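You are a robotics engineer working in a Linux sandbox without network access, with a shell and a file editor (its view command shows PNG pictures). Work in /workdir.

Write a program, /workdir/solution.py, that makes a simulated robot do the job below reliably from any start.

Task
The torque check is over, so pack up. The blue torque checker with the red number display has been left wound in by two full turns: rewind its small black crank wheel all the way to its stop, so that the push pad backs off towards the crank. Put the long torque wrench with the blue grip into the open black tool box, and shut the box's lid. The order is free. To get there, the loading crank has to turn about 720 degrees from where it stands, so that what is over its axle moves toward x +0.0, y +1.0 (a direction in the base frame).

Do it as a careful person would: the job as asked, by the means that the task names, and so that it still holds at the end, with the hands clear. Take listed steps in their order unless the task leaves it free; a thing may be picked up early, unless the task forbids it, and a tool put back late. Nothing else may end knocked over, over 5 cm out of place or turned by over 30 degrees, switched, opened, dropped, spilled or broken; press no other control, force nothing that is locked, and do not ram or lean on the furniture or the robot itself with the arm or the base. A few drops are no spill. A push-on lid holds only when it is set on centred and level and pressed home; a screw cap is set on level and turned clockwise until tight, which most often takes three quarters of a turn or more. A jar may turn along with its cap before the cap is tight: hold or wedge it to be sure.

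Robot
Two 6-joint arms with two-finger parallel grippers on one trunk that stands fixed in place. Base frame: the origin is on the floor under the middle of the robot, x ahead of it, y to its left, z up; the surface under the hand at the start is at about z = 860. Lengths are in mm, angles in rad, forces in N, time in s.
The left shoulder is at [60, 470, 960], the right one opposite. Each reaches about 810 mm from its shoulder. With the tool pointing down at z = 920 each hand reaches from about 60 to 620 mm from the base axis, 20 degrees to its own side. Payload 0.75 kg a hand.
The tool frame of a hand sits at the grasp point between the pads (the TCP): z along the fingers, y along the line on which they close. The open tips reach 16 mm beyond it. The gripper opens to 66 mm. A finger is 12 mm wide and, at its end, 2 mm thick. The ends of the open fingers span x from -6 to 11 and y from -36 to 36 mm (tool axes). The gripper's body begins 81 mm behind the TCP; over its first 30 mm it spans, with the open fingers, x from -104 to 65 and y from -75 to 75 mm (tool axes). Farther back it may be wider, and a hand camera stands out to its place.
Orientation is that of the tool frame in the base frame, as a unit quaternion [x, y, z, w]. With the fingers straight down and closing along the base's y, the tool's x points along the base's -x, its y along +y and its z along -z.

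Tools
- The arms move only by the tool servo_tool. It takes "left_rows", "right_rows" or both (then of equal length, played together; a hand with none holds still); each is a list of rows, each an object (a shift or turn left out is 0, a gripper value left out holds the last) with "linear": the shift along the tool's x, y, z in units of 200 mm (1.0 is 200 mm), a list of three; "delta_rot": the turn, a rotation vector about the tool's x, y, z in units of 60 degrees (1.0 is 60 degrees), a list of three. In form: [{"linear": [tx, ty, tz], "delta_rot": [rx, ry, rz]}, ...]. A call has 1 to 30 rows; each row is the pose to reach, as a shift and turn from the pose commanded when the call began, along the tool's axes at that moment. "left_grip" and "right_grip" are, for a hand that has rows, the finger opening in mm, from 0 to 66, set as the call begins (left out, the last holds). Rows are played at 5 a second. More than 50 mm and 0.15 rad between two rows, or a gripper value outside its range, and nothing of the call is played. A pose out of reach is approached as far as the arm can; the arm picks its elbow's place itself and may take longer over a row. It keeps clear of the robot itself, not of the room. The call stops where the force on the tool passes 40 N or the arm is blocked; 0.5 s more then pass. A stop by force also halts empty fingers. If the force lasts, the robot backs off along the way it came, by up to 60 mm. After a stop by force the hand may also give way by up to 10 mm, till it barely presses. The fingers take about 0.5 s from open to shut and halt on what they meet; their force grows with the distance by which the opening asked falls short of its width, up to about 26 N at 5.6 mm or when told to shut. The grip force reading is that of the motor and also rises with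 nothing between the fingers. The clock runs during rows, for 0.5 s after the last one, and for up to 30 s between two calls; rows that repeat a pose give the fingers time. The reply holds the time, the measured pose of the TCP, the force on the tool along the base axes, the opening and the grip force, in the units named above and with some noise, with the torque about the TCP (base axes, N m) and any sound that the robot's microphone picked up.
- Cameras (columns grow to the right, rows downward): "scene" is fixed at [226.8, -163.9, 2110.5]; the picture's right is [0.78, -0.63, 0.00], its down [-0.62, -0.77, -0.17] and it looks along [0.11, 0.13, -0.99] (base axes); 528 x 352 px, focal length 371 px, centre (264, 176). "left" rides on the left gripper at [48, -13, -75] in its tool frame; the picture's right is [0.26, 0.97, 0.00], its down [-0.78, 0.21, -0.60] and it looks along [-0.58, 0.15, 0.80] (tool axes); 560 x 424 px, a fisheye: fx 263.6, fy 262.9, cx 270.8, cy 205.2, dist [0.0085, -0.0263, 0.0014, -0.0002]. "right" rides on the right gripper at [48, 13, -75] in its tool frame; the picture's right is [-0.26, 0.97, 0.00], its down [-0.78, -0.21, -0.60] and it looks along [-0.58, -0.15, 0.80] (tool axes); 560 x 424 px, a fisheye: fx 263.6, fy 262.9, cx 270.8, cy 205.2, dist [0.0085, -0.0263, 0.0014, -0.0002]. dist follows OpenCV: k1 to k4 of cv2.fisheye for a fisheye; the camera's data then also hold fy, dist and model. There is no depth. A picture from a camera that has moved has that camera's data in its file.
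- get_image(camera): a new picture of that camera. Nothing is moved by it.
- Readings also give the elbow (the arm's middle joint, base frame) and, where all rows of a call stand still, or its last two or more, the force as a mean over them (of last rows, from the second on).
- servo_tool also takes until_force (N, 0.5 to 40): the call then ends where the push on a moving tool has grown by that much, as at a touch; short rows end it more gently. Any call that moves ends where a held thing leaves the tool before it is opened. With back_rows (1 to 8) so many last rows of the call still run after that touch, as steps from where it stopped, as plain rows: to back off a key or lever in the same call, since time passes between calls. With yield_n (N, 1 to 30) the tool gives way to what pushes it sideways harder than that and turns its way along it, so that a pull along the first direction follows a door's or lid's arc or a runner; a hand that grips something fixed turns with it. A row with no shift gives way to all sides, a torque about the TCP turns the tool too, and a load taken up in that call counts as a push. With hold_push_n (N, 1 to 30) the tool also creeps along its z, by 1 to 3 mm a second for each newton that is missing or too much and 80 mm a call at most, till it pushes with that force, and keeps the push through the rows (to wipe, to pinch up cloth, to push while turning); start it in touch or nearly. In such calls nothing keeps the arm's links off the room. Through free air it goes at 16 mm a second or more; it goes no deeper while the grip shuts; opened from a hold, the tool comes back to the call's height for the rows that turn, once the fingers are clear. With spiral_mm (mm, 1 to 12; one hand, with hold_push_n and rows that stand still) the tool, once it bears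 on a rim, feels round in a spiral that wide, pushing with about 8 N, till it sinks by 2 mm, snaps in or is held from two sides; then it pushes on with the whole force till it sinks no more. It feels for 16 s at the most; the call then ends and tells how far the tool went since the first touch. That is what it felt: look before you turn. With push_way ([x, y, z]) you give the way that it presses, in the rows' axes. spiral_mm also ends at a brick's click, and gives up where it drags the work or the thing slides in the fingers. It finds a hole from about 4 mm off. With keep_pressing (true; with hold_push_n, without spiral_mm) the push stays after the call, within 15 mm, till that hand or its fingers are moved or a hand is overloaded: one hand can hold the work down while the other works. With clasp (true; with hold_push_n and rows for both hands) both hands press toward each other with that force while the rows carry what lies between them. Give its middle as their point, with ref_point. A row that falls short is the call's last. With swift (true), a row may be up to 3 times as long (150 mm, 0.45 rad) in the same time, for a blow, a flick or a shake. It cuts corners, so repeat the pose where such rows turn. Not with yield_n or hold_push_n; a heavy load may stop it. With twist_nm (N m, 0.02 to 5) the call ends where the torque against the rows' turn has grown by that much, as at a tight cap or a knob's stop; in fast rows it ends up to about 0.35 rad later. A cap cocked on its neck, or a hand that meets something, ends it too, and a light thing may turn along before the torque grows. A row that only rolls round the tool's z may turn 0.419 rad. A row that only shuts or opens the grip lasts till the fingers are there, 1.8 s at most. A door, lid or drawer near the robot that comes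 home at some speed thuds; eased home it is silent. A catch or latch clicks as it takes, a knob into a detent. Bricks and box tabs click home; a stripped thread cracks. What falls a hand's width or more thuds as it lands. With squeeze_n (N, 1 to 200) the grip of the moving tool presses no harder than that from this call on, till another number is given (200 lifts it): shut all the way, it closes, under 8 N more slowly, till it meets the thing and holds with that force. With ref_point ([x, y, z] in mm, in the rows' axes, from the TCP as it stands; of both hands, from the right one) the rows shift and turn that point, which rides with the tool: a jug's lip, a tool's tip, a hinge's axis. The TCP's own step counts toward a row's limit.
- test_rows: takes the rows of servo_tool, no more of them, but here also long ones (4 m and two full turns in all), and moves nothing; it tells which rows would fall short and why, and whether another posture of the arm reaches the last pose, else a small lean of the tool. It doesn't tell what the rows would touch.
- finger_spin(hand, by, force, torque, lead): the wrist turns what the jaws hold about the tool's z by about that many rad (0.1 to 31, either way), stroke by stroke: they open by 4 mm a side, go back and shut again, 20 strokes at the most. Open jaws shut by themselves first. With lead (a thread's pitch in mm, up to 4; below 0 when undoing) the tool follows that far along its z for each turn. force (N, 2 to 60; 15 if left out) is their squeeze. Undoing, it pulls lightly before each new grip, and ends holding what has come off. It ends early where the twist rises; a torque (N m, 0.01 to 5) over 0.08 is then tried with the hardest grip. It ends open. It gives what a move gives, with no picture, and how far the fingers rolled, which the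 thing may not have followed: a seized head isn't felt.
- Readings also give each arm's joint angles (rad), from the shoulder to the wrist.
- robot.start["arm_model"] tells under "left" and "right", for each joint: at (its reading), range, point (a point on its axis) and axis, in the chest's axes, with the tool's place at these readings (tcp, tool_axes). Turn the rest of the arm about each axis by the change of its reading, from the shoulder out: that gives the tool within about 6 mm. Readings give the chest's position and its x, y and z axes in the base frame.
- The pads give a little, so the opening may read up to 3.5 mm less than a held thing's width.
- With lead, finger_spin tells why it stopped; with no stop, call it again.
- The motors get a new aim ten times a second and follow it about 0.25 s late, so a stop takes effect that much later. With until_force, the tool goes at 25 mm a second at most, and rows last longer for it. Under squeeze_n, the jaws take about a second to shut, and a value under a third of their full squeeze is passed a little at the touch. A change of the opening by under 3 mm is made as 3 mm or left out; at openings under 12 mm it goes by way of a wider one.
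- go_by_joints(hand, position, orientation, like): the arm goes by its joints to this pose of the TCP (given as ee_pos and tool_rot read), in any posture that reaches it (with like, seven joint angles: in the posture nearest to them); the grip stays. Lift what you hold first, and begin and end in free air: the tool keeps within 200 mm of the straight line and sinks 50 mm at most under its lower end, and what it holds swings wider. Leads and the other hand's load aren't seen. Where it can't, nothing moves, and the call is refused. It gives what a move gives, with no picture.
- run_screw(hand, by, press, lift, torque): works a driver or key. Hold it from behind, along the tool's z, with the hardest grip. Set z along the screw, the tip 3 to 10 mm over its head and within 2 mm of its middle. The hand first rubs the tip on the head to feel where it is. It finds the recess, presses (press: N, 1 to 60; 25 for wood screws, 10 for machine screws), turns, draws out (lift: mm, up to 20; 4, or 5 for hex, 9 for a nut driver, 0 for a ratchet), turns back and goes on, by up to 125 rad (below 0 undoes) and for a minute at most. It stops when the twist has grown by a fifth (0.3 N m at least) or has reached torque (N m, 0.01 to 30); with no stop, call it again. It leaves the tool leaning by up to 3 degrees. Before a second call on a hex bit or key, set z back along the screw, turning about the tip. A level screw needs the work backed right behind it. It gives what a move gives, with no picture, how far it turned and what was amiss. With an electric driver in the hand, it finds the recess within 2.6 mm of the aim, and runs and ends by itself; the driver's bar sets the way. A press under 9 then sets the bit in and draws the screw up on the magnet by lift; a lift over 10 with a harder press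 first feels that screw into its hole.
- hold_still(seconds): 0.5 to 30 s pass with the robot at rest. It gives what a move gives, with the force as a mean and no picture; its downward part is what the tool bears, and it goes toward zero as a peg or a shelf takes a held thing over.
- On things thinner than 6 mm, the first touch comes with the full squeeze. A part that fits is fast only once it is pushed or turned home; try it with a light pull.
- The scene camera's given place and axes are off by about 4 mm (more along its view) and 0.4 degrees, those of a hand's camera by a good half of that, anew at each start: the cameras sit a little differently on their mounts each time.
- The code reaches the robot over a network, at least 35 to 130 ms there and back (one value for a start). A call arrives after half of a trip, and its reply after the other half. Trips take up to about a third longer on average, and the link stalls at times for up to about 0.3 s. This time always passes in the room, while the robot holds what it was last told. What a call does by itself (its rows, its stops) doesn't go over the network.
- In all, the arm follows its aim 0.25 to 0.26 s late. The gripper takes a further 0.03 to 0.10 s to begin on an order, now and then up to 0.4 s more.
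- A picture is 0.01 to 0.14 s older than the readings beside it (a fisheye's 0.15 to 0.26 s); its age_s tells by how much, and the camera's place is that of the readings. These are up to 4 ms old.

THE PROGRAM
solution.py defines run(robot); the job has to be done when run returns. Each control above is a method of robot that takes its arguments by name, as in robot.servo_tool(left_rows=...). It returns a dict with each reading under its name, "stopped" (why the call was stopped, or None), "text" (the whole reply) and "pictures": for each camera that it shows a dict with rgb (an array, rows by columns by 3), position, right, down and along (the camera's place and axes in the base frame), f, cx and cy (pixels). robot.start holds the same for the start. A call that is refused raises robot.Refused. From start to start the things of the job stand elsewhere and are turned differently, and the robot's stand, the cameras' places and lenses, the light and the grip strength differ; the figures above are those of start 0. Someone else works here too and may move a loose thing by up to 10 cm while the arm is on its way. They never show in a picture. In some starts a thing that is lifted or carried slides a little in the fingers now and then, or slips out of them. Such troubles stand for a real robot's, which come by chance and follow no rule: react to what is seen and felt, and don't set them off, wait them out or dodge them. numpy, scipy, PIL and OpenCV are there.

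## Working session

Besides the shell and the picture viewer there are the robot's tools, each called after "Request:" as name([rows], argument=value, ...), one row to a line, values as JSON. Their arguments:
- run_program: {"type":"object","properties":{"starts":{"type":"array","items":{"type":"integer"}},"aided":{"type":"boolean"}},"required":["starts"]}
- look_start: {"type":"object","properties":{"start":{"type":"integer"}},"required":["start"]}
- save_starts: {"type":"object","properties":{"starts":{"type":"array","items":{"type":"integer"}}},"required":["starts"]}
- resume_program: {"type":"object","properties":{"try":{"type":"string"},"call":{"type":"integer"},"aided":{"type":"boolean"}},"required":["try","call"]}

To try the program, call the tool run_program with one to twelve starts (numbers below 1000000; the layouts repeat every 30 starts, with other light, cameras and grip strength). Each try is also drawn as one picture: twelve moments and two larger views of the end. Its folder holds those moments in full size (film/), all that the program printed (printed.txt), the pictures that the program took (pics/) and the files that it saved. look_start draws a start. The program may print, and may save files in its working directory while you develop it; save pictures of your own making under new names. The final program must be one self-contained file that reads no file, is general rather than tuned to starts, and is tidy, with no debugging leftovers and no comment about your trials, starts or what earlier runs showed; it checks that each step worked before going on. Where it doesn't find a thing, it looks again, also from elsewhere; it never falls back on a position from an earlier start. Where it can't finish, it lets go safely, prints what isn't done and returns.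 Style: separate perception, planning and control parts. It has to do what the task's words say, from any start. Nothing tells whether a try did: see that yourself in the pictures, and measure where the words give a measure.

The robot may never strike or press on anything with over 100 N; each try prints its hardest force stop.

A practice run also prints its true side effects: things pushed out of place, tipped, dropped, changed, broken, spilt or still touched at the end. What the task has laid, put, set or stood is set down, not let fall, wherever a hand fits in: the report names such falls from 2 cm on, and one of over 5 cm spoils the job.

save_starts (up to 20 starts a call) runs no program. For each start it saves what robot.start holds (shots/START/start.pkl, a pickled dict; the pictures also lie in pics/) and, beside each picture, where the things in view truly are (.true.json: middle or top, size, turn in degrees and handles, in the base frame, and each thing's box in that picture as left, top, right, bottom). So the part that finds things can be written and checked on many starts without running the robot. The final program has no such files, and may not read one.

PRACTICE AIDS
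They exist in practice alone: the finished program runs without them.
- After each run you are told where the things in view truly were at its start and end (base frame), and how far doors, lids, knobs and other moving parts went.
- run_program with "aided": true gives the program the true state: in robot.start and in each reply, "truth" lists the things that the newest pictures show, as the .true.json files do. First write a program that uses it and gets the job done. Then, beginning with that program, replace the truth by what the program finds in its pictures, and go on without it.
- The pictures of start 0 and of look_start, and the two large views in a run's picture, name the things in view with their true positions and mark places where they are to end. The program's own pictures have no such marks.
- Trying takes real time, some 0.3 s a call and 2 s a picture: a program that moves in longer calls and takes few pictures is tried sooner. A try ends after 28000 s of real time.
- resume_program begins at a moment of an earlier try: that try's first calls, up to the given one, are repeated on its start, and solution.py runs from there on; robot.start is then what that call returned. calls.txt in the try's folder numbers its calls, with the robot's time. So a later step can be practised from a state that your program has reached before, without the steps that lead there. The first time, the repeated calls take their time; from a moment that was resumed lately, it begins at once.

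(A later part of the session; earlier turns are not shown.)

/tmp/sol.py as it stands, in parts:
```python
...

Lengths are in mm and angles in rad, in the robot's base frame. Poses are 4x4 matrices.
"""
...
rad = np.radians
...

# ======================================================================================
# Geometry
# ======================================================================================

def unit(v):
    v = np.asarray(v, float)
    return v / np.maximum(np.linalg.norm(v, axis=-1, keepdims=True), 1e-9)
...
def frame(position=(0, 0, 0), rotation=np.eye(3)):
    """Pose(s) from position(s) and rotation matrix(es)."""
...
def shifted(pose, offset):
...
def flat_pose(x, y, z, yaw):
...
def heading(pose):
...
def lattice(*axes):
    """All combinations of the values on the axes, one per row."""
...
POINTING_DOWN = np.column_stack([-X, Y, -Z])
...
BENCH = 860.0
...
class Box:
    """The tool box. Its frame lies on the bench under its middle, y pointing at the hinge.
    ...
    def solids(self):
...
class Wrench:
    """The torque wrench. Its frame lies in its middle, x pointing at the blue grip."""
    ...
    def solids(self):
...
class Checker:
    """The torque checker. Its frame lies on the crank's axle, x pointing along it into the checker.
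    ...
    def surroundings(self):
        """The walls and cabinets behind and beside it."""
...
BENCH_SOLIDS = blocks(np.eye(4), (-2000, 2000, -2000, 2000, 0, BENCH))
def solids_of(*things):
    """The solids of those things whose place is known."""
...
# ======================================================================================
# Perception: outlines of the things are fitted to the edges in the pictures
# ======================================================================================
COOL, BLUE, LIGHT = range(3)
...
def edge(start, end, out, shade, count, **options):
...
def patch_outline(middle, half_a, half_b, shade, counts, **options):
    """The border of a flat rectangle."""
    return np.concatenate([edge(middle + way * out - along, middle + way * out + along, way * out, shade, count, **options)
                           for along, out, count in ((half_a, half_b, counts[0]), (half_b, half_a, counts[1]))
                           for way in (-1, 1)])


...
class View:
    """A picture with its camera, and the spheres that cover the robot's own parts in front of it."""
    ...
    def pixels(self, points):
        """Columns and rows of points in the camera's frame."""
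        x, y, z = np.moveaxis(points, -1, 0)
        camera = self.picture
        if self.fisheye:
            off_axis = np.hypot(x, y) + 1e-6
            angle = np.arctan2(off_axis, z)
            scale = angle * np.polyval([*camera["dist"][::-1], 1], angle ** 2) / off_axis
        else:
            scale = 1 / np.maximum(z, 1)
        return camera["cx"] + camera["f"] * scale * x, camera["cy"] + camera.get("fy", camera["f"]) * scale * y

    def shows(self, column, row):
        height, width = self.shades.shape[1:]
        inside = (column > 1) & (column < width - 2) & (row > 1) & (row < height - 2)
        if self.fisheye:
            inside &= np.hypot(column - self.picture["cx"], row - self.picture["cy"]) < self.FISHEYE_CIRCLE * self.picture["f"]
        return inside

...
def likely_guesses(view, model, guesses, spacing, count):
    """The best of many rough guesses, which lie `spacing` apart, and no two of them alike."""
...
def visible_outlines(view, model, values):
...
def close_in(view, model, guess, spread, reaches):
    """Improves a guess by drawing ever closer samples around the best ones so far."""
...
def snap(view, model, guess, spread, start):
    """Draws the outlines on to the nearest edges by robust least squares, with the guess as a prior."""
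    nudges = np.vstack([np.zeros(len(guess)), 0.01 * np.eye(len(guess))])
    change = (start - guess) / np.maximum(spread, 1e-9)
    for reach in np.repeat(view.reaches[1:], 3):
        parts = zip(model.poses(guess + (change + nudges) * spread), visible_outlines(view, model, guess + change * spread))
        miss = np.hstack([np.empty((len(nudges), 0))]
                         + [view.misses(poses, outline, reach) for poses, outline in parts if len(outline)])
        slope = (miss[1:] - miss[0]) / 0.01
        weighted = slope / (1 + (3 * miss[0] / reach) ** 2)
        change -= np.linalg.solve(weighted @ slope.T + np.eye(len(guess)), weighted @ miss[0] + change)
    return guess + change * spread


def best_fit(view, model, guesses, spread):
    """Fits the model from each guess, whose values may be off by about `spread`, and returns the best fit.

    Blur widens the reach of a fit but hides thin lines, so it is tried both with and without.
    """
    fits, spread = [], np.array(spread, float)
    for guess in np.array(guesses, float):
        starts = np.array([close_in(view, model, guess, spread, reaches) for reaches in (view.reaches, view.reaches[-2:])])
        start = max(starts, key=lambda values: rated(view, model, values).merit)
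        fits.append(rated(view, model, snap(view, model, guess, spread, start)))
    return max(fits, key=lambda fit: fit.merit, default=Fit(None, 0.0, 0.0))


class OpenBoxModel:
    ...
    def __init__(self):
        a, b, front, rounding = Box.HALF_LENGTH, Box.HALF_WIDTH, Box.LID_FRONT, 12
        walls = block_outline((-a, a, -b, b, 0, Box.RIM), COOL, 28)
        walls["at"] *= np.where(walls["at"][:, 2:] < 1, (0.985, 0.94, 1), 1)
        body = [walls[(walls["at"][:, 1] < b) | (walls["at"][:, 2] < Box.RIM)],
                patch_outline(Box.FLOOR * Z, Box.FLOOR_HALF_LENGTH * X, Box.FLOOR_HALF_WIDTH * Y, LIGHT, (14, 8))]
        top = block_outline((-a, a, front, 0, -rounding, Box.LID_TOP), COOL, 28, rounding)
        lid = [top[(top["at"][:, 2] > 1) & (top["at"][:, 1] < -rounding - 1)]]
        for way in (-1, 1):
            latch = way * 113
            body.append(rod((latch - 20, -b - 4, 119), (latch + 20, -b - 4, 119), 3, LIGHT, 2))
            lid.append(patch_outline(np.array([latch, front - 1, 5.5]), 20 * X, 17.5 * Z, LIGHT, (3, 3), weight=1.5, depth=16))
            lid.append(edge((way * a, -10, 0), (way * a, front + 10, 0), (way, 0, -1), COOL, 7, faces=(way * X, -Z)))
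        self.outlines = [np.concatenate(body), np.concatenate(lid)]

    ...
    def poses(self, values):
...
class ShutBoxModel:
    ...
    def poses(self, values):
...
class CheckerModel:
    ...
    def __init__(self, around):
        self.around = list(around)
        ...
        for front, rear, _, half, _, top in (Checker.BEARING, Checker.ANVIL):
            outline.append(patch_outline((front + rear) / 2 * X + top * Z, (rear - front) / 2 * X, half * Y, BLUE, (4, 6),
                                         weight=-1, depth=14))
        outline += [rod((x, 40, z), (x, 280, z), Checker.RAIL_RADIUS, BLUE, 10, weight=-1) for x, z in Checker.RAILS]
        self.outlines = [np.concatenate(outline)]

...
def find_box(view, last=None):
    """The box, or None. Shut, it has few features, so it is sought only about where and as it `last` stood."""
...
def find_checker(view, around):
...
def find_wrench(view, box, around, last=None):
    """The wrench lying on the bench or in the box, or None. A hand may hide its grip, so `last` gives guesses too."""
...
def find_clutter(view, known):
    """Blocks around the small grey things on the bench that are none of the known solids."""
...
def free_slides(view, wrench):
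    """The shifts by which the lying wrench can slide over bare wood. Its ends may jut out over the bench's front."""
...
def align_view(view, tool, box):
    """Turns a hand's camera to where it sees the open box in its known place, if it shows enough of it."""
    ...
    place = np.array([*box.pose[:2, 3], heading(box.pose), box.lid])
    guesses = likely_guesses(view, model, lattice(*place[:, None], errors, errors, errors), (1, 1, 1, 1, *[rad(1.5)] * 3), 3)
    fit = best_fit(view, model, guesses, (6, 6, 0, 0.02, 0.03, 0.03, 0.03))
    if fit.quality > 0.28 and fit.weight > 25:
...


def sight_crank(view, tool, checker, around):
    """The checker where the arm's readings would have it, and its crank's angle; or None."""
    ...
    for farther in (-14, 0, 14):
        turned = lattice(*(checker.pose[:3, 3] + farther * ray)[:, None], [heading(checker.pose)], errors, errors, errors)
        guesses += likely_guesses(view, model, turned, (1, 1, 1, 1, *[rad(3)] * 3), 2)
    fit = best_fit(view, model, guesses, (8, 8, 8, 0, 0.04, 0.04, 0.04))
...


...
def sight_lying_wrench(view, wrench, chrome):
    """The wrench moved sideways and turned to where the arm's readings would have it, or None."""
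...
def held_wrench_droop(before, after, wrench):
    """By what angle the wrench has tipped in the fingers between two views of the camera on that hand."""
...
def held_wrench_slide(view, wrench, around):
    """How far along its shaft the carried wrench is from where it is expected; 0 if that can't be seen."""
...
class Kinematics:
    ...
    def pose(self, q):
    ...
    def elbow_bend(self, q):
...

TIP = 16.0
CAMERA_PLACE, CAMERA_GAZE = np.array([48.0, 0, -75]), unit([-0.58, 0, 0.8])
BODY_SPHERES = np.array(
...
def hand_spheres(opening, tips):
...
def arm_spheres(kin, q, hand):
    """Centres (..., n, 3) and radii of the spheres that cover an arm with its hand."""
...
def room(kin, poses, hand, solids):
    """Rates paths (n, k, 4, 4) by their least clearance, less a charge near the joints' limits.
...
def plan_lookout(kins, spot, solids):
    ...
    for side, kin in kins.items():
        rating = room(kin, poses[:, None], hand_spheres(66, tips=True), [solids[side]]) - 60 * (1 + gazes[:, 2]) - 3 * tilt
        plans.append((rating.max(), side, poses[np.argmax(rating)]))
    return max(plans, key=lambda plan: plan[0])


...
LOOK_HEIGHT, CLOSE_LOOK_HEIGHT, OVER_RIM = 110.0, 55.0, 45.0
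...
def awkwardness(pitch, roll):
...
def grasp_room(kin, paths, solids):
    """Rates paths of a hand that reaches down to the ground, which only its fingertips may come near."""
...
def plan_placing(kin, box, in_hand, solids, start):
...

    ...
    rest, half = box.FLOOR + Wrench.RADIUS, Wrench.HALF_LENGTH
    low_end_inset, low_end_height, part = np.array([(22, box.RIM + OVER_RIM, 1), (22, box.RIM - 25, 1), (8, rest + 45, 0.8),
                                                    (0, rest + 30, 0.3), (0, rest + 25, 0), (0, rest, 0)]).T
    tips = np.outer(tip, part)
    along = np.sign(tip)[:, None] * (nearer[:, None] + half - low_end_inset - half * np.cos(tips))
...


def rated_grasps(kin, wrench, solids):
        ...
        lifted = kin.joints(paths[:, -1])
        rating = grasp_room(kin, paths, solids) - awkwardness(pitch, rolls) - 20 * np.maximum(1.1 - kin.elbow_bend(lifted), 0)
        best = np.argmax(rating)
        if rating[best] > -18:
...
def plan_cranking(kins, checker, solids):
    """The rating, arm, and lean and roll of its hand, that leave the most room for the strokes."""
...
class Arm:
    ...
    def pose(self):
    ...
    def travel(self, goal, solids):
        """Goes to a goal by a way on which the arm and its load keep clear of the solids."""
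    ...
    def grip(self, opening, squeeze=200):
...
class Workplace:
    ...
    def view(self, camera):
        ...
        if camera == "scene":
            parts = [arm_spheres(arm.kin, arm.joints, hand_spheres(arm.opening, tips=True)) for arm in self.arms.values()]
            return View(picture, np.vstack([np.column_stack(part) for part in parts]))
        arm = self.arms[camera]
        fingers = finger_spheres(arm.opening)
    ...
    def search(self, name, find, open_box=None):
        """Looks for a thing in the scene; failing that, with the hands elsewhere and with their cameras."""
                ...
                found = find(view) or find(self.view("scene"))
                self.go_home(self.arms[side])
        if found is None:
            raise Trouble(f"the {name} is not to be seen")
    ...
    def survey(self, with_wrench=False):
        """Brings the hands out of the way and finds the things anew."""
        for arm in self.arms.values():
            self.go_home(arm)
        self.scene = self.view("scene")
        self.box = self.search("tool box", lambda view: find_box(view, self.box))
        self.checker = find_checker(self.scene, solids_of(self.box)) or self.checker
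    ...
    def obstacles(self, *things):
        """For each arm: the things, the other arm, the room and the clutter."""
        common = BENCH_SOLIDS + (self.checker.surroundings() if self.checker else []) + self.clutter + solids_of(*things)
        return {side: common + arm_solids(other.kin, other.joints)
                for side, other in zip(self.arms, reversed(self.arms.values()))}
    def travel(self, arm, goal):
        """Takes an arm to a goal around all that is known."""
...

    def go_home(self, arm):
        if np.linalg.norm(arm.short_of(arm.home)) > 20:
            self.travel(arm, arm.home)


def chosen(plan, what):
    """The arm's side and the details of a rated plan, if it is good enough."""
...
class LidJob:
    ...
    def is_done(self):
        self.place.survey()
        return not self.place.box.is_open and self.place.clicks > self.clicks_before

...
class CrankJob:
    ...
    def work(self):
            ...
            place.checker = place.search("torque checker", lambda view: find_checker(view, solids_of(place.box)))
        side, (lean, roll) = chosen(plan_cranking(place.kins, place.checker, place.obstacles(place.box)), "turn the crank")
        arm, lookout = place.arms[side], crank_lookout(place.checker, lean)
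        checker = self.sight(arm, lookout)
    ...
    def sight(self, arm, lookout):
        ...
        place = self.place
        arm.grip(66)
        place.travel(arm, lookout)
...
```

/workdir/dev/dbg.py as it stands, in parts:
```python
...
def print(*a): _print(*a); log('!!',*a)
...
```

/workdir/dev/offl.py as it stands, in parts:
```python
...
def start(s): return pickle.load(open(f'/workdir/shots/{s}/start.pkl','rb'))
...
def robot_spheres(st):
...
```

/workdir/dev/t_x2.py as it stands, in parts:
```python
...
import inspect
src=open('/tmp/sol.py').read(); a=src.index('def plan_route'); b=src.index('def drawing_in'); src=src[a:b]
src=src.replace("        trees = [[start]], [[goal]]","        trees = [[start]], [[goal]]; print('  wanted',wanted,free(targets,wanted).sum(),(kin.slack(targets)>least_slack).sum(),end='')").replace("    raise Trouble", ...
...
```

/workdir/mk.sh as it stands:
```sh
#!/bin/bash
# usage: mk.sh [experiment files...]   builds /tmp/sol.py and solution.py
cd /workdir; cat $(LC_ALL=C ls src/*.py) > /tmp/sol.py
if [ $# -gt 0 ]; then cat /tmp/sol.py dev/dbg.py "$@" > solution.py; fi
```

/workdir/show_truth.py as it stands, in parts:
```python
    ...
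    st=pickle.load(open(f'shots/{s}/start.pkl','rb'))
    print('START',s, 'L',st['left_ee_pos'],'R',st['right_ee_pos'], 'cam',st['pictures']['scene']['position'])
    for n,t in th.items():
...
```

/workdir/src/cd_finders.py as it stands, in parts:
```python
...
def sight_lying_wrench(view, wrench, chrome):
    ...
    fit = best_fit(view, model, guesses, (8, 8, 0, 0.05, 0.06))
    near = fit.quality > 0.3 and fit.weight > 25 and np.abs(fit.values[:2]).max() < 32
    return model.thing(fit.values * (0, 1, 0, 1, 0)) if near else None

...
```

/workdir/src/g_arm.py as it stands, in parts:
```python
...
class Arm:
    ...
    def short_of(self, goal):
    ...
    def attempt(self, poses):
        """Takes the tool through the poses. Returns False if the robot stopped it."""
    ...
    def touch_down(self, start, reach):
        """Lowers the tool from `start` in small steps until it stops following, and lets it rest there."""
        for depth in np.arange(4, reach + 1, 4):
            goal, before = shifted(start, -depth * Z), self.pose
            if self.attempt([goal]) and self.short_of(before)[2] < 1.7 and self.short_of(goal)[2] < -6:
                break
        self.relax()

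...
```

```bash
cd /workdir; for f in runs/03[1-8]_*/log.txt; do s=$(echo $f | sed 's/runs.//; s/.log.txt//; s/_start/:/'); grep "lay_in_box>set_down>touch_down" $f | python3 -c "
import sys,re
L=sys.stdin.read().strip().split('\n')
if L[0]:
    out=[]
    for l in L:
        z=float(re.search(r'\[\s*[-\d.]+\s+[-\d.]+\s+([-\d.]+)\s*\] o',l).group(1)); F=re.search(r'F \[\s*(-?\d+)\s+(-?\d+)\s+(-?\d+)\]',l).group(3); e=re.search(r' e([\d.]+)',l).group(1); w=re.search(r'W\[-?\d+, -?\d+, (\d+)\]',l).group(1)
        out.append('%.0f/%s'%(z,F))
    print('$s','e'+e,'w'+w,len(out),' '.join(out[-9:]))
"; done
```

```text
031:15 e0.61 w879 6 903/3 898/0 896/4 892/3 889/3 889/5
031:18 e1.22 w879 8 902/3 899/-2 895/3 892/1 888/2 884/3 883/9 883/10
031:5 e0.63 w877 9 897/-3 894/-2 892/-2 880/2 880/-4 880/1 875/3 875/6 875/7
031:6 e0.69 w877 7 901/-1 892/3 890/-4 890/-1 883/4 883/4 883/6
031:8 e0.68 w879 8 900/-1 893/2 890/0 888/0 882/1 882/0 882/4 882/8
031:9 e0.62 w878 5 898/0 894/-4 894/-2 893/5 893/11
032:30 e1.34 w879 6 902/-4 897/2 894/3 890/3 889/13 889/15
032:31 e1.07 w877 6 900/2 896/1 892/2 890/-3 890/4 889/13
032:32 e0.82 w879 6 894/-4 894/-3 893/-4 890/6 890/7 890/10
032:33 e0.82 w879 7 900/2 894/2 894/3 886/0 886/6 886/12 886/14
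032:34 e0.96 w879 7 898/-2 895/-1 891/-1 888/1 887/11 887/12 887/14
032:40 e1.07 w878 7 902/1 896/1 892/2 888/1 885/1 884/4 884/10
032:41 e0.89 w877 7 898/-3 896/-2 885/-4 885/-4 884/-2 884/8 884/5
032:42 e1.04 w877 8 900/-3 900/0 888/0 887/-3 886/-1 886/3 881/11 881/8
033:43 e1.01 w877 8 897/-4 896/-3 888/-1 885/0 884/5 883/6 883/10 883/14
033:44 e1.45 w878 7 901/2 897/3 893/3 890/2 886/7 886/5 884/11
033:46 e1.06 w885 4 901/-6 897/-2 897/-2 896/0
033:49 e1.00 w879 5 904/-1 897/3 894/10 894/7 894/15
033:64 e0.95 w879 7 898/-4 897/-2 889/2 887/3 887/8 887/9 886/13
033:71 e0.94 w877 7 899/-6 889/1 889/0 889/-2 885/6 884/8 884/11
033:79 e1.12 w877 8 901/-4 898/-3 892/3 888/3 884/2 881/5 880/9 880/11
036:104 e1.17 w877 9 900/2 897/3 893/2 889/1 885/2 880/-4 880/4 880/13 880/18
036:122 e0.83 w879 6 897/-2 895/-4 892/-2 890/5 890/10 890/11
036:131 e0.87 w878 7 902/-9 890/1 889/0 886/2 886/3 886/12 886/12
036:37 e1.18 w877 7 902/0 895/2 891/3 889/2 885/4 885/10 884/12
036:41 e0.89 w877 7 895/2 894/0 893/4 885/3 885/6 884/9 884/11
036:44 e1.43 w878 7 902/2 898/3 894/2 889/2 885/2 885/10 884/10
036:94 e0.85 w879 7 898/-3 897/-1 888/2 888/3 887/9 887/11 886/14
036:96 e0.64 w878 7 899/-1 897/0 885/-2 885/-4 885/0 886/7 885/8
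037:60 e1.27 w878 8 902/2 897/2 894/2 890/1 886/3 884/7 884/14 883/16
037:63 e0.92 w877 8 900/2 896/2 892/3 888/2 884/2 884/10 883/12 882/11
037:70 e1.09 w878 8 900/-3 898/-2 893/2 890/1 886/0 884/5 884/10 883/14
037:72 e1.06 w877 8 900/-5 898/0 894/0 891/2 886/2 882/0 882/9 882/10
037:73 e0.96 w877 8 897/2 895/0 892/0 886/2 884/5 884/8 883/11 883/14
037:75 e0.73 w878 8 900/2 894/2 890/1 887/2 883/1 882/5 882/6 882/8
037:77 e0.82 w878 7 898/-1 897/0 887/1 887/3 887/6 887/9 886/12
038:105 e0.72 w878 8 897/1 896/0 888/3 884/2 880/2 880/3 880/2 880/7
038:65 e0.52 w915 1 915/1
038:68 e0.64 w877 9 898/-3 897/-2 890/3 885/1 882/-1 882/-1 878/5 878/2 878/7
038:69 e0.67 w878 5 894/1 894/-4 894/-1 893/5 893/9
038:76 e1.08 w879 7 901/-7 900/-4 897/2 893/1 890/3 886/3 886/9
038:78 e1.14 w879 7 902/-2 898/3 894/4 892/4 887/3 887/9 887/11
038:93 e0.80 w879 6 900/0 893/0 892/2 889/10 888/14 888/16
038:98 e0.69 w877 9 897/-4 893/1 886/1 886/-1 886/0 878/3 878/6 878/9 878/9
```

```bash
cd /workdir; python - <<'EOF'
def sub(path, old, new):
    s=open(path).read(); assert s.count(old)==1, (path, old); open(path,'w').write(s.replace(old,new))
sub('src/g_arm.py','''        """Lowers the tool from `start` in small steps until it stops following, and lets it rest there."""
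        for depth in np.arange(4, reach + 1, 4):
            goal, before = shifted(start, -depth * Z), self.pose
            if self.attempt([goal]) and self.short_of(before)[2] < 1.7 and self.short_of(goal)[2] < -6:
                break
''','''        """Lowers the tool from `start` in small steps until something bears it, and lets it rest there."""
        for depth in np.arange(4, reach + 1, 4):
            goal, before = shifted(start, -depth * Z), self.pose
            if self.attempt([goal]) and self.short_of(before)[2] < 1.7:
                borne = self.reading[self.side + "_force"][2] > 7
                if -self.short_of(goal)[2] > (6 if borne else 24):
                    break
''')
sub('src/cd_finders.py','''    near = fit.quality > 0.3 and fit.weight > 25 and np.abs(fit.values[:2]).max() < 32
''','''    near = fit.quality > 0.3 and fit.weight > 25 and (np.abs(fit.values[[0, 1, 3]]) < (32, 32, 0.15)).all()
''')
EOF
./mk.sh dev/none.py; grep -h "sight_lying_wrench" runs/03[1-8]_*/log.txt | python3 -c "
import sys,re,numpy as np
R=[]
for l in sys.stdin:
    m=re.search(r'w(\d+) q([\d.-]+) \[(.*)\]',l); R.append([float(m.group(1)),float(m.group(2)),*map(float,m.group(3).split()),'None' in l])
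R=np.array(R); print(len(R),R[:,-1].sum()); ok=R[R[:,-1]==0]
print('turn',np.sort(np.abs(ok[:,5]))[-12:]); print('aside',np.sort(np.abs(ok[:,3]))[-12:]); print('pitch',np.sort(np.abs(ok[:,6]))[-12:]); print(R[R[:,-1]==1])"
```

```text
65 10.0
turn [0.11 0.11 0.11 0.11 0.11 0.11 0.11 0.12 0.13 0.14 0.14 0.22]
aside [15.59 16.09 16.55 16.91 17.23 17.52 18.2  19.87 20.29 20.77 20.94 23.27]
pitch [0.18 0.18 0.19 0.19 0.19 0.19 0.2  0.2  0.2  0.22 0.23 0.23]
[[ 5.800e+01  3.600e-01 -4.814e+01 -9.030e+00  0.000e+00 -6.000e-02
  -1.300e-01  1.000e+00]
 [ 6.000e+01  4.300e-01 -4.150e+01 -3.550e+00  0.000e+00  0.000e+00
  -4.000e-02  1.000e+00]
 [ 6.000e+01  3.400e-01 -3.536e+01 -8.670e+00  0.000e+00  1.000e-02
  -8.000e-02  1.000e+00]
 [ 6.400e+01  3.300e-01 -5.068e+01  1.700e-01  0.000e+00 -5.000e-02
  -1.000e-01  1.000e+00]
 [ 6.400e+01  3.800e-01 -4.290e+01 -6.100e+00  0.000e+00  1.000e-02
  -1.200e-01  1.000e+00]
 [ 6.100e+01  3.800e-01 -3.566e+01  1.530e+00  0.000e+00 -1.000e-02
  -1.400e-01  1.000e+00]
 [ 4.500e+01  4.100e-01 -3.214e+01 -1.241e+01  0.000e+00 -2.000e-02
  -1.400e-01  1.000e+00]
 [ 5.600e+01  3.500e-01 -3.713e+01 -9.140e+00  0.000e+00 -5.000e-02
  -1.200e-01  1.000e+00]
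 [ 2.400e+01  7.300e-01  1.172e+01  1.540e+01  0.000e+00 -1.800e-01
   4.000e-02  1.000e+00]
 [ 5.700e+01  2.300e-01  4.460e+00 -4.496e+01  0.000e+00 -2.500e-01
   2.300e-01  1.000e+00]]
```

```bash
cd /workdir; for r in 036 037 038; do python dev/t_marg.py $r; done 2>&1 | cut -c1-220 | head -40
```

```text
036_start104 chk 0.59 wr 0.66 crank 0.54-0.57 n10 aerr -12..8 sd[3. 3. 3.] lying[0.47] droop['-9'] slide[-2] plans[22, 7, 26, 26]
036_start122 chk 0.49 wr 0.55 crank 0.54-0.56 n10 aerr -2..1 sd[2. 1. 1.] lying[0.43] droop['2'] slide[-1] plans[17, 15, 21, 26]
036_start131 chk 0.64 wr 0.66 crank 0.51-0.54 n10 aerr -4..3 sd[2. 1. 2.] lying[0.46] droop['12'] slide[6] plans[19, 16, 26, 26]
036_start37 chk 0.61 wr 0.58 crank 0.51-0.54 n10 aerr -2..4 sd[2. 1. 1.] lying[0.51] droop['0'] slide[-5] plans[22, 7, 26, 26]
036_start41 chk 0.63 wr 0.61 crank 0.49-0.51 n10 aerr -4..6 sd[2. 1. 3.] lying[0.52] droop['0'] slide[-10] plans[17, 15, 26]
036_start44 chk 0.59 wr 0.60 crank 0.57-0.61 n10 aerr -2..8 sd[4. 3. 4.] lying[0.5] droop['-4'] slide[-5] plans[22, 7, 26, 26]
036_start94 chk 0.64 wr 0.68 crank 0.57-0.60 n9 aerr -9..3 sd[2. 1. 2.] lying[0.37] droop['-3'] slide[2] plans[9, 15, 16, 8]
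036_start96 chk 0.52 wr 0.60 crank 0.51-0.55 n10 aerr -4..4 sd[4. 1. 4.] lying[0.47, 0.37, 0.46, 0.34] droop['0'] slide[-9] plans[7, 5, 28, 25]
037_start60 chk 0.61 wr 0.58 crank 0.55-0.58 n10 aerr -1..4 sd[3. 2. 2.] lying[0.47] droop['4'] slide[-6] plans[23, 10, 28, 26]
037_start63 chk 0.57 wr 0.60 crank 0.55-0.59 n10 aerr -5..2 sd[1. 1. 2.] lying[0.38, 0.49] droop['2'] slide[-3] plans[17, 7, 28, 26]
037_start68 chk 0.61 wr 0.55 crank 0.60-0.62 n10 aerr -4..6 sd[3. 2. 3.] lying[0.47, 0.4, 0.41, 0.49, 0.5] droop['22', '44', '36'] slide[-11] plans[3, 1, 3, 26]
037_start70 chk 0.66 wr 0.60 crank 0.58-0.61 n9 aerr -7..9 sd[1. 2. 1.] lying[0.46, 0.42] droop['-7'] slide[4] plans[15, 15, 19, 26]
037_start72 chk 0.61 wr 0.59 crank 0.49-0.51 n10 aerr -38..4 sd[1. 1. 1.] lying[0.43] droop['5'] slide[-8] plans[21, -6, 24, 26]
037_start73 chk 0.63 wr 0.58 crank 0.54-0.56 n10 aerr -2..2 sd[4. 2. 4.] lying[0.38] droop['-12'] slide[-4] plans[19, 3, 24, 26]
037_start75 chk 0.59 wr 0.58 crank 0.55-0.59 n9 aerr -3..23 sd[2. 2. 3.] lying[0.41, 0.44] droop['3'] slide[4] plans[10, 3, 26, 26]
037_start77 chk 0.65 wr 0.65 crank 0.57-0.59 n9 aerr -1..2 sd[5. 1. 5.] lying[0.44] droop['2'] slide[-3] plans[15, 15, 26]
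038_start105 chk 0.57 wr 0.61 crank 0.54-0.57 n9 aerr -1..14 sd[3. 3. 3.] lying[0.35, 0.45, 0.47] droop['0'] slide[7] plans[10, 10, 1, 26]
038_start65 chk 0.54 wr 0.63 crank 0.57-0.59 n9 aerr -3..8 sd[4. 2. 2.] lying[0.53] droop['0'] slide[-4] plans[0, 6, 28, 25]
038_start68 chk 0.61 wr 0.55 crank 0.59-0.60 n9 aerr -13..11 sd[4. 2. 4.] lying[0.4, 0.48] droop['0'] slide[-12] plans[5, 6, -5, 26]
038_start69 chk 0.64 wr 0.61 crank 0.56-0.59 n10 aerr -0..13 sd[2. 2. 1.] lying[0.44, 0.73, 0.43] droop['0'] slide[-5] plans[9, 16, 23, 13]
038_start76 chk 0.62 wr 0.60 crank 0.59-0.61 n10 aerr -7..5 sd[3. 2. 2.] lying[0.23, 0.37] droop['0'] slide[-12] plans[11, 11, 25, 26]
038_start78 chk 0.62 wr 0.63 crank 0.53-0.56 n10 aerr -2..14 sd[2. 3. 2.] lying[0.44] droop['0'] slide[1] plans[14, 14, 24, 21]
038_start93 chk 0.58 wr 0.60 crank 0.55-0.59 n10 aerr -7..5 sd[2. 2. 4.] lying[0.55] droop['0'] slide[-1] plans[13, 12, 8, 26]
038_start98 chk 0.61 wr 0.56 crank 0.55-0.58 n10 aerr -12..8 sd[2. 1. 1.] lying[0.46, 0.56] droop['0'] slide[-2] plans[10, 3, 27, 25]
037_start60 chk 0.61 wr 0.58 crank 0.55-0.58 n10 aerr -1..4 sd[3. 2. 2.] lying[0.47] droop['4'] slide[-6] plans[23, 10, 28, 26]
037_start63 chk 0.57 wr 0.60 crank 0.55-0.59 n10 aerr -5..2 sd[1. 1. 2.] lying[0.38, 0.49] droop['2'] slide[-3] plans[17, 7, 28, 26]
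037_start68 chk 0.61 wr 0.55 crank 0.60-0.62 n10 aerr -4..6 sd[3. 2. 3.] lying[0.47, 0.4, 0.41, 0.49, 0.5] droop['22', '44', '36'] slide[-11] plans[3, 1, 3, 26]
037_start70 chk 0.66 wr 0.60 crank 0.58-0.61 n9 aerr -7..9 sd[1. 2. 1.] lying[0.46, 0.42] droop['-7'] slide[4] plans[15, 15, 19, 26]
037_start72 chk 0.61 wr 0.59 crank 0.49-0.51 n10 aerr -38..4 sd[1. 1. 1.] lying[0.43] droop['5'] slide[-8] plans[21, -6, 24, 26]
037_start73 chk 0.63 wr 0.58 crank 0.54-0.56 n10 aerr -2..2 sd[4. 2. 4.] lying[0.38] droop['-12'] slide[-4] plans[19, 3, 24, 26]
037_start75 chk 0.59 wr 0.58 crank 0.55-0.59 n9 aerr -3..23 sd[2. 2. 3.] lying[0.41, 0.44] droop['3'] slide[4] plans[10, 3, 26, 26]
037_start77 chk 0.65 wr 0.65 crank 0.57-0.59 n9 aerr -1..2 sd[5. 1. 5.] lying[0.44] droop['2'] slide[-3] plans[15, 15, 26]
038_start105 chk 0.57 wr 0.61 crank 0.54-0.57 n9 aerr -1..14 sd[3. 3. 3.] lying[0.35, 0.45, 0.47] droop['0'] slide[7] plans[10, 10, 1, 26]
038_start65 chk 0.54 wr 0.63 crank 0.57-0.59 n9 aerr -3..8 sd[4. 2. 2.] lying[0.53] droop['0'] slide[-4] plans[0, 6, 28, 25]
038_start68 chk 0.61 wr 0.55 crank 0.59-0.60 n9 aerr -13..11 sd[4. 2. 4.] lying[0.4, 0.48] droop['0'] slide[-12] plans[5, 6, -5, 26]
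038_start69 chk 0.64 wr 0.61 crank 0.56-0.59 n10 aerr -0..13 sd[2. 2. 1.] lying[0.44, 0.73, 0.43] droop['0'] slide[-5] plans[9, 16, 23, 13]
038_start76 chk 0.62 wr 0.60 crank 0.59-0.61 n10 aerr -7..5 sd[3. 2. 2.] lying[0.23, 0.37] droop['0'] slide[-12] plans[11, 11, 25, 26]
038_start78 chk 0.62 wr 0.63 crank 0.53-0.56 n10 aerr -2..14 sd[2. 3. 2.] lying[0.44] droop['0'] slide[1] plans[14, 14, 24, 21]
038_start93 chk 0.58 wr 0.60 crank 0.55-0.59 n10 aerr -7..5 sd[2. 2. 4.] lying[0.55] droop['0'] slide[-1] plans[13, 12, 8, 26]
038_start98 chk 0.61 wr 0.56 crank 0.55-0.58 n10 aerr -12..8 sd[2. 1. 1.] lying[0.46, 0.56] droop['0'] slide[-2] plans[10, 3, 27, 25]
```

```bash
cd /workdir; cat > dev/t_lint.py <<'EOF'
import ast,re,sys,collections
src=open('/tmp/sol.py').read(); tree=ast.parse(src)
words=collections.Counter(re.findall(r'[A-Za-z_]\w*',re.sub(r'""".*?"""|#.*','',src,flags=0)))
defs=set()
for n in ast.walk(tree):
    if isinstance(n,(ast.FunctionDef,ast.ClassDef)): defs.add(n.name)
    if isinstance(n,ast.Name) and isinstance(n.ctx,ast.Store): defs.add(n.id)
    if isinstance(n,ast.Attribute) and isinstance(n.ctx,ast.Store): defs.add(n.attr)
    if isinstance(n,ast.arg): defs.add(n.arg)
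loads=collections.Counter()
for n in ast.walk(tree):
    if isinstance(n,ast.Name) and isinstance(n.ctx,ast.Load): loads[n.id]+=1
    if isinstance(n,ast.Attribute) and isinstance(n.ctx,ast.Load): loads[n.attr]+=1
print('unused:',sorted(d for d in defs if not loads[d]))
for f in ast.walk(tree):
    if isinstance(f,ast.FunctionDef):
        st={n.id for n in ast.walk(f) if isinstance(n,ast.Name) and isinstance(n.ctx,ast.Store)}|{a.arg for a in f.args.args}
        ld={n.id for n in ast.walk(f) if isinstance(n,ast.Name) and isinstance(n.ctx,ast.Load)}
        if st-ld-{'_','self'}: print('unused local',f.name,st-ld-{'_','self'})
for i,l in enumerate(src.split('\n'),1):
    if len(l)>120: print(i,len(l),l.strip()[:70])
L=src.split('\n')
for i,l in enumerate(L):
    if l.startswith(('# ====','# ---- ')) and not L[i-1].startswith('#') and (L[i-1] or L[i-2] or not L[i-3]): print('spacing',i+1,l[:40],L[i+1][:30])
EOF
python dev/t_lint.py
cat > dev/t_blank.py <<'EOF'
from offl import *
st=start(3); p=dict(st['pictures']['scene']); box=Box(flat_pose(329,70,BENCH,rad(-90)),rad(105)); wr=Wrench(flat_pose(400,-204,873,0))
for col in ((0,0,0),(200,160,90),(255,255,255),(30,60,140),(60,60,60)):
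    p['rgb']=np.zeros_like(st['pictures']['scene']['rgb'])+np.uint8(col); v=View(p,robot_spheres(st))
    q=dict(st['pictures']['right']); q['rgb']=np.zeros_like(q['rgb'])+np.uint8(col); h=View(q,np.zeros((1,4)))
    tool=frame(st['right_ee_pos'],POINTING_DOWN)
    for name,f in dict(box=lambda:find_box(v),box2=lambda:find_box(v,box),ch=lambda:find_checker(v,[]),wr=lambda:find_wrench(v,box,[]),wr2=lambda:find_wrench(v,box,[],wr),cl=lambda:len(find_clutter(v,[])),fs=lambda:len(free_slides(v,wr)),
        al=lambda:align_view(h,tool,box),sc=lambda:sight_crank(h,tool,Checker(flat_pose(470,-470,915,0)),[]),sl=lambda:sight_lying_wrench(h,wr,COOL),dr=lambda:held_wrench_droop(h,h,Wrench(tool)),hs=lambda:held_wrench_slide(v,wr,[]),hb=lambda:find_box(h),hw=lambda:find_wrench(h,box,[]),hc=lambda:find_checker(h,[])).items():
        try: print(name,f(),end=' | ')
        except Exception as e: print(name,'EXC',repr(e)[:80],end=' | ')
    print()
EOF
cd dev; python t_blank.py
```

```text
unused: ['_', '__init__', 'run']
unused local solids {'values'}
unused local solids {'values'}
260 123 return np.concatenate([edge(middle + way * out - along, middle + way *
318 127 inside &= np.hypot(column - self.picture["cx"], row - self.picture["cy
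440 124 parts = zip(model.poses(guess + (change + nudges) * spread), visible_o
456 123 starts = np.array([close_in(view, model, guess, spread, reaches) for r
477 127 lid.append(patch_outline(np.array([latch, front - 1, 5.5]), 20 * X, 17
552 122 outline.append(patch_outline((front + rear) / 2 * X + top * Z, (rear -
697 125 guesses = likely_guesses(view, model, lattice(*place[:, None], errors,
708 122 turned = lattice(*(checker.pose[:3, 3] + farther * ray)[:, None], [hea
951 123 rating = room(kin, poses[:, None], hand_spheres(66, tips=True), [solid
1005 124 low_end_inset, low_end_height, part = np.array([(22, box.RIM + OVER_RI
1026 126 rating = grasp_room(kin, paths, solids) - awkwardness(pitch, rolls) - 
1332 122 parts = [arm_spheres(arm.kin, arm.joints, hand_spheres(arm.opening, ti
1386 121 common = BENCH_SOLIDS + (self.checker.surroundings() if self.checker e
1664 123 side, (lean, roll) = chosen(plan_cranking(place.kins, place.checker, p
spacing 94 # ====================================== # The things of the job: their
spacing 206 # ====================================== # Perception: outlines of the 
spacing 754 # ====================================== # Planning
box None | box2 None | ch None | wr None | wr2 None | cl 0 | fs 0 | al None | sc None | sl None | dr -0.7853981633974483 | hs 0.0 | hb None | hw None | hc None | 
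box None | box2 None | ch None | wr None | wr2 None | cl 0 | fs 24 | al None | sc None | sl None | dr -0.3141592653589793 | hs 0.0 | hb None | hw None | hc None | 
box None | box2 None | ch None | wr None | wr2 None | cl 0 | fs 0 | al None | sc None | sl None | dr -0.3141592653589793 | hs 0.0 | hb None | hw None | hc None | 
box None | box2 None | ch None | wr None | wr2 None | cl 0 | fs 0 | al None | sc None | sl None | dr -0.3141592653589793 | hs 0.0 | hb None | hw None | hc None | 
box None | box2 None | ch None | wr None | wr2 None | cl 0 | fs 0 | al None | sc None | sl None | dr -0.3141592653589793 | hs 0.0 | hb None | hw None | hc None | /tmp/sol.py:745: RuntimeWarning: Mean of empty slice.
  return tips[np.argmin((change / (change + 4)).mean(1))]
numpy/_core/_methods.py:136: RuntimeWarning: invalid value encountered in divide
  ret = um.true_divide(
```

```bash
cd /workdir; for f in runs/03[6-8]_*/log.txt; do s=$(echo $f | sed 's/runs.//; s/.log.txt//; s/_start/:/'); grep "# find_box" $f | python3 -c "
import sys,re
o=[];sh=[];none=0
for l in sys.stdin:
    q=re.findall(r'w(\d+) q(-?[\d.]+)',l)
    if 'None' in l: none+=1; continue
    lid=int(re.search(r'lid (\d+)',l).group(1))
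    (o if lid>10 else sh).append((float(q[0][1]),float(q[1][1])))
print('$s open %.2f (r%.2f)'%(min(a for a,b in o),max(b/a for a,b in o)),'shut', ' '.join('%.2f/%.2f'%(b,a) for a,b in sorted(sh,key=lambda x:x[1])[:2]),'none',none,end=' | ')
"; done
```

```text
036:104 open 0.60 (r0.42) shut 0.51/0.27 0.51/0.24 none 0 | 036:122 open 0.54 (r0.62) shut 0.40/0.29 0.41/0.27 none 0 | 036:131 open 0.44 (r0.67) shut 0.31/0.26 0.35/0.23 none 0 | 036:37 open 0.64 (r0.50) shut 0.39/0.23 0.46/0.23 none 0 | 036:41 open 0.53 (r0.62) shut 0.42/0.37 0.42/0.37 none 0 | 036:44 open 0.60 (r0.35) shut 0.44/0.28 0.51/0.17 none 0 | 036:94 open 0.53 (r0.58) shut 0.39/0.37 0.41/0.30 none 0 | 036:96 open 0.56 (r0.42) shut 0.36/0.25 0.38/0.23 none 0 | 037:60 open 0.66 (r0.49) shut 0.49/0.27 0.52/0.32 none 0 | 037:63 open 0.65 (r0.42) shut 0.38/0.20 0.45/0.25 none 0 | 037:68 open 0.51 (r0.54) shut  none 0 | 037:70 open 0.49 (r0.78) shut 0.44/0.28 0.45/0.28 none 0 | 037:72 open 0.60 (r0.51) shut 0.52/0.21 0.52/0.18 none 0 | 037:73 open 0.65 (r0.51) shut 0.50/0.27 0.51/0.31 none 0 | 037:75 open 0.59 (r0.54) shut 0.47/0.24 0.49/0.31 none 0 | 037:77 open 0.59 (r0.65) shut 0.49/0.34 0.49/0.37 none 0 | 038:105 open 0.58 (r0.50) shut 0.47/0.17 0.48/0.17 none 0 | 038:65 open 0.53 (r0.47) shut 0.38/0.20 0.39/0.20 none 1 | 038:68 open 0.55 (r0.47) shut 0.50/0.22 0.50/0.15 none 1 | 038:69 open 0.52 (r0.55) shut 0.44/0.24 0.48/0.27 none 0 | 038:76 open 0.65 (r0.49) shut 0.46/0.28 0.53/0.23 none 0 | 038:78 open 0.58 (r0.54) shut 0.48/0.24 0.49/0.23 none 0 | 038:93 open 0.50 (r0.63) shut 0.47/0.20 0.48/0.21 none 0 | 038:98 open 0.48 (r0.83) shut 0.41/0.23 0.41/0.25 none 0 | 
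```

```bash
cd /workdir; cp -r src old/src_v038; python - <<'EOF'
def sub(path, old, new):
    path='src/'+path
    s=open(path).read(); assert s.count(old)==1, (path, old); open(path,'w').write(s.replace(old,new))
sub('a_geometry.py','''Lengths are in mm and angles''','''The file has these parts: geometry, the things' shapes, perception, planning, control and the task itself.
Lengths are in mm and angles''')
for f in ('b_things.py','c_perception.py','d_planning.py'):
    s=open('src/'+f).read(); open('src/'+f,'w').write('\n\n'+s)
sub('c_perception.py','''    return np.concatenate([edge(middle + way * out - along, middle + way * out + along, way * out, shade, count, **options)
                           for along, out, count in ((half_a, half_b, counts[0]), (half_b, half_a, counts[1]))
                           for way in (-1, 1)])
''','''    sides = ((half_a, half_b, counts[0]), (half_b, half_a, counts[1]))
    return np.concatenate([edge(middle + out - along, middle + out + along, out, shade, count, **options)
                           for along, across, count in sides for out in (-across, across)])
''')
sub('c_perception.py','''            inside &= np.hypot(column - self.picture["cx"], row - self.picture["cy"]) < self.FISHEYE_CIRCLE * self.picture["f"]
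''','''            camera = self.picture
            inside &= np.hypot(column - camera["cx"], row - camera["cy"]) < self.FISHEYE_CIRCLE * camera["f"]
''')
sub('c_perception.py','''        parts = zip(model.poses(guess + (change + nudges) * spread), visible_outlines(view, model, guess + change * spread))
''','''        parts = zip(model.poses(guess + (change + nudges) * spread),
                    visible_outlines(view, model, guess + change * spread))
''')
sub('c_perception.py','''        starts = np.array([close_in(view, model, guess, spread, reaches) for reaches in (view.reaches, view.reaches[-2:])])
''','''        starts = [close_in(view, model, guess, spread, reaches) for reaches in (view.reaches, view.reaches[-2:])]
''')
sub('cc_models.py','''            lid.append(patch_outline(np.array([latch, front - 1, 5.5]), 20 * X, 17.5 * Z, LIGHT, (3, 3), weight=1.5, depth=16))
''','''            lid.append(patch_outline((latch, front - 1, 5.5), 20 * X, 17.5 * Z, LIGHT, (3, 3), weight=1.5, depth=16))
''')
sub('cc_models.py','''            outline.append(patch_outline((front + rear) / 2 * X + top * Z, (rear - front) / 2 * X, half * Y, BLUE, (4, 6),
                                         weight=-1, depth=14))
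''','''            outline.append(patch_outline(((front + rear) / 2, 0, top), (rear - front) / 2 * X, half * Y, BLUE, (4, 6),
                                         weight=-1, depth=14))
''')
s=open('src/cc_models.py').read()
open('src/cc_models.py','w').write('''

# ---- models: outlines of the things, and their poses for given values ------------------
'''+s[1:])
sub('cd_finders.py','''    guesses = likely_guesses(view, model, lattice(*place[:, None], errors, errors, errors), (1, 1, 1, 1, *[rad(1.5)] * 3), 3)
''','''    turned = lattice(*place[:, None], errors, errors, errors)
    guesses = likely_guesses(view, model, turned, (1, 1, 1, 1, *[rad(1.5)] * 3), 3)
''')
sub('cd_finders.py','''        turned = lattice(*(checker.pose[:3, 3] + farther * ray)[:, None], [heading(checker.pose)], errors, errors, errors)
''','''        place = np.array([*checker.pose[:3, 3] + farther * ray, heading(checker.pose)])
        turned = lattice(*place[:, None], errors, errors, errors)
''')
sub('d_planning.py','''        rating = room(kin, poses[:, None], hand_spheres(66, tips=True), [solids[side]]) - 60 * (1 + gazes[:, 2]) - 3 * tilt
''','''        rating = room(kin, poses[:, None], hand_spheres(WIDEST_OPENING, tips=True), [solids[side]])
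        rating -= 60 * (1 + gazes[:, 2]) + 3 * tilt
''')
sub('d_planning.py','TIP = 16.0\n','TIP, WIDEST_OPENING = 16.0, 66.0\n')
sub('h_task.py','arm.grip(66)','arm.grip(WIDEST_OPENING)')
sub('e_plan_jobs.py','''    low_end_inset, low_end_height, part = np.array([(22, box.RIM + OVER_RIM, 1), (22, box.RIM - 25, 1), (8, rest + 45, 0.8),
                                                    (0, rest + 30, 0.3), (0, rest + 25, 0), (0, rest, 0)]).T
''','''    stages = [(22, box.RIM + OVER_RIM, 1), (22, box.RIM - 25, 1), (8, rest + 45, 0.8), (0, rest + 30, 0.3),
              (0, rest + 25, 0), (0, rest, 0)]
    low_end_inset, low_end_height, part = np.array(stages).T
''')
sub('e_plan_jobs.py','''        rating = grasp_room(kin, paths, solids) - awkwardness(pitch, rolls) - 20 * np.maximum(1.1 - kin.elbow_bend(lifted), 0)
''','''        rating = grasp_room(kin, paths, solids) - awkwardness(pitch, rolls)
        rating -= 20 * np.maximum(1.1 - kin.elbow_bend(lifted), 0)
''')
sub('h_task.py','''            parts = [arm_spheres(arm.kin, arm.joints, hand_spheres(arm.opening, tips=True)) for arm in self.arms.values()]
''','''            parts = [arm_spheres(arm.kin, arm.joints, hand_spheres(arm.opening, tips=True))
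                     for arm in self.arms.values()]
''')
sub('h_task.py','''        common = BENCH_SOLIDS + (self.checker.surroundings() if self.checker else []) + self.clutter + solids_of(*things)
''','''        walls = self.checker.surroundings() if self.checker else []
        common = BENCH_SOLIDS + walls + self.clutter + solids_of(*things)
''')
sub('h_task.py','''        side, (lean, roll) = chosen(plan_cranking(place.kins, place.checker, place.obstacles(place.box)), "turn the crank")
''','''        plan = plan_cranking(place.kins, place.checker, place.obstacles(place.box))
        side, (lean, roll) = chosen(plan, "turn the crank")
''')
sub('h_task.py','''        for arm in self.arms.values():
            self.go_home(arm)
        self.scene = self.view("scene")
''','''        self.withdraw()
        self.scene = self.view("scene")
''')
sub('h_task.py','''                self.go_home(self.arms[side])
''','''                self.withdraw()
''')
sub('h_task.py','''    def go_home(self, arm):
        if np.linalg.norm(arm.short_of(arm.home)) > 20:
            self.travel(arm, arm.home)
''','''    def withdraw(self):
        """Takes both arms back to where they started, clear of the bench."""
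        for arm in self.arms.values():
            if np.linalg.norm(arm.short_of(arm.home)) > 20:
                self.travel(arm, arm.home)
''')
sub('h_task.py','''        self.place.survey()
        return self.at_stop''','''        self.place.withdraw()
        return self.at_stop''')
s=open('src/h_task.py').read()
open('src/h_task.py','w').write('''

# ======================================================================================
# The task
# ======================================================================================
'''+s[1:])
EOF
./mk.sh dev/none.py; python dev/t_lint.py; grep -n -B3 -A5 "^# ---- models\|^# The task" /tmp/sol.py | head -40
```

```text
unused: ['_', '__init__', 'run']
unused local solids {'values'}
unused local solids {'values'}
466-    return max(fits, key=lambda fit: fit.merit, default=Fit(None, 0.0, 0.0))
467-
468-
469:# ---- models: outlines of the things, and their poses for given values ------------------
470-
471-class OpenBoxModel:
472-    """Values: x, y, heading, lid angle."""
473-    LEAST_WEIGHT = 60
474-
--
1322-
1323-
1324-# ======================================================================================
1325:# The task
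1326-# ======================================================================================
1327-
1328-class Workplace:
1329-    """The two arms, and what the cameras have shown of the bench."""
1330-    SPOTS = [(430, y, BENCH) for y in (-350, 350, 0)]
```

```bash
cd /workdir/dev; timeout 500 python t_find2.py 0 5 9 17 2>&1 | tail -6 | cut -c1-200
```

```text
0 box 8/-0 q0.71 chk 12/-0 q0.62 wr 6/-1 q0.61 6 (9, [66, 42])
5 box 7/-1 q0.54 chk 11/-1 q0.56 wr 2/2 q0.58 1 (3, [66, 48])
9 box 8/0 q0.60 chk 7/-0 q0.66 wr 11/-1 q0.61 3 (7, [60, 42])
17 box 1/-0 q0.61 chk 6/-0 q0.63 wr 5/-1 q0.61 3 (3, [54, 48])
```

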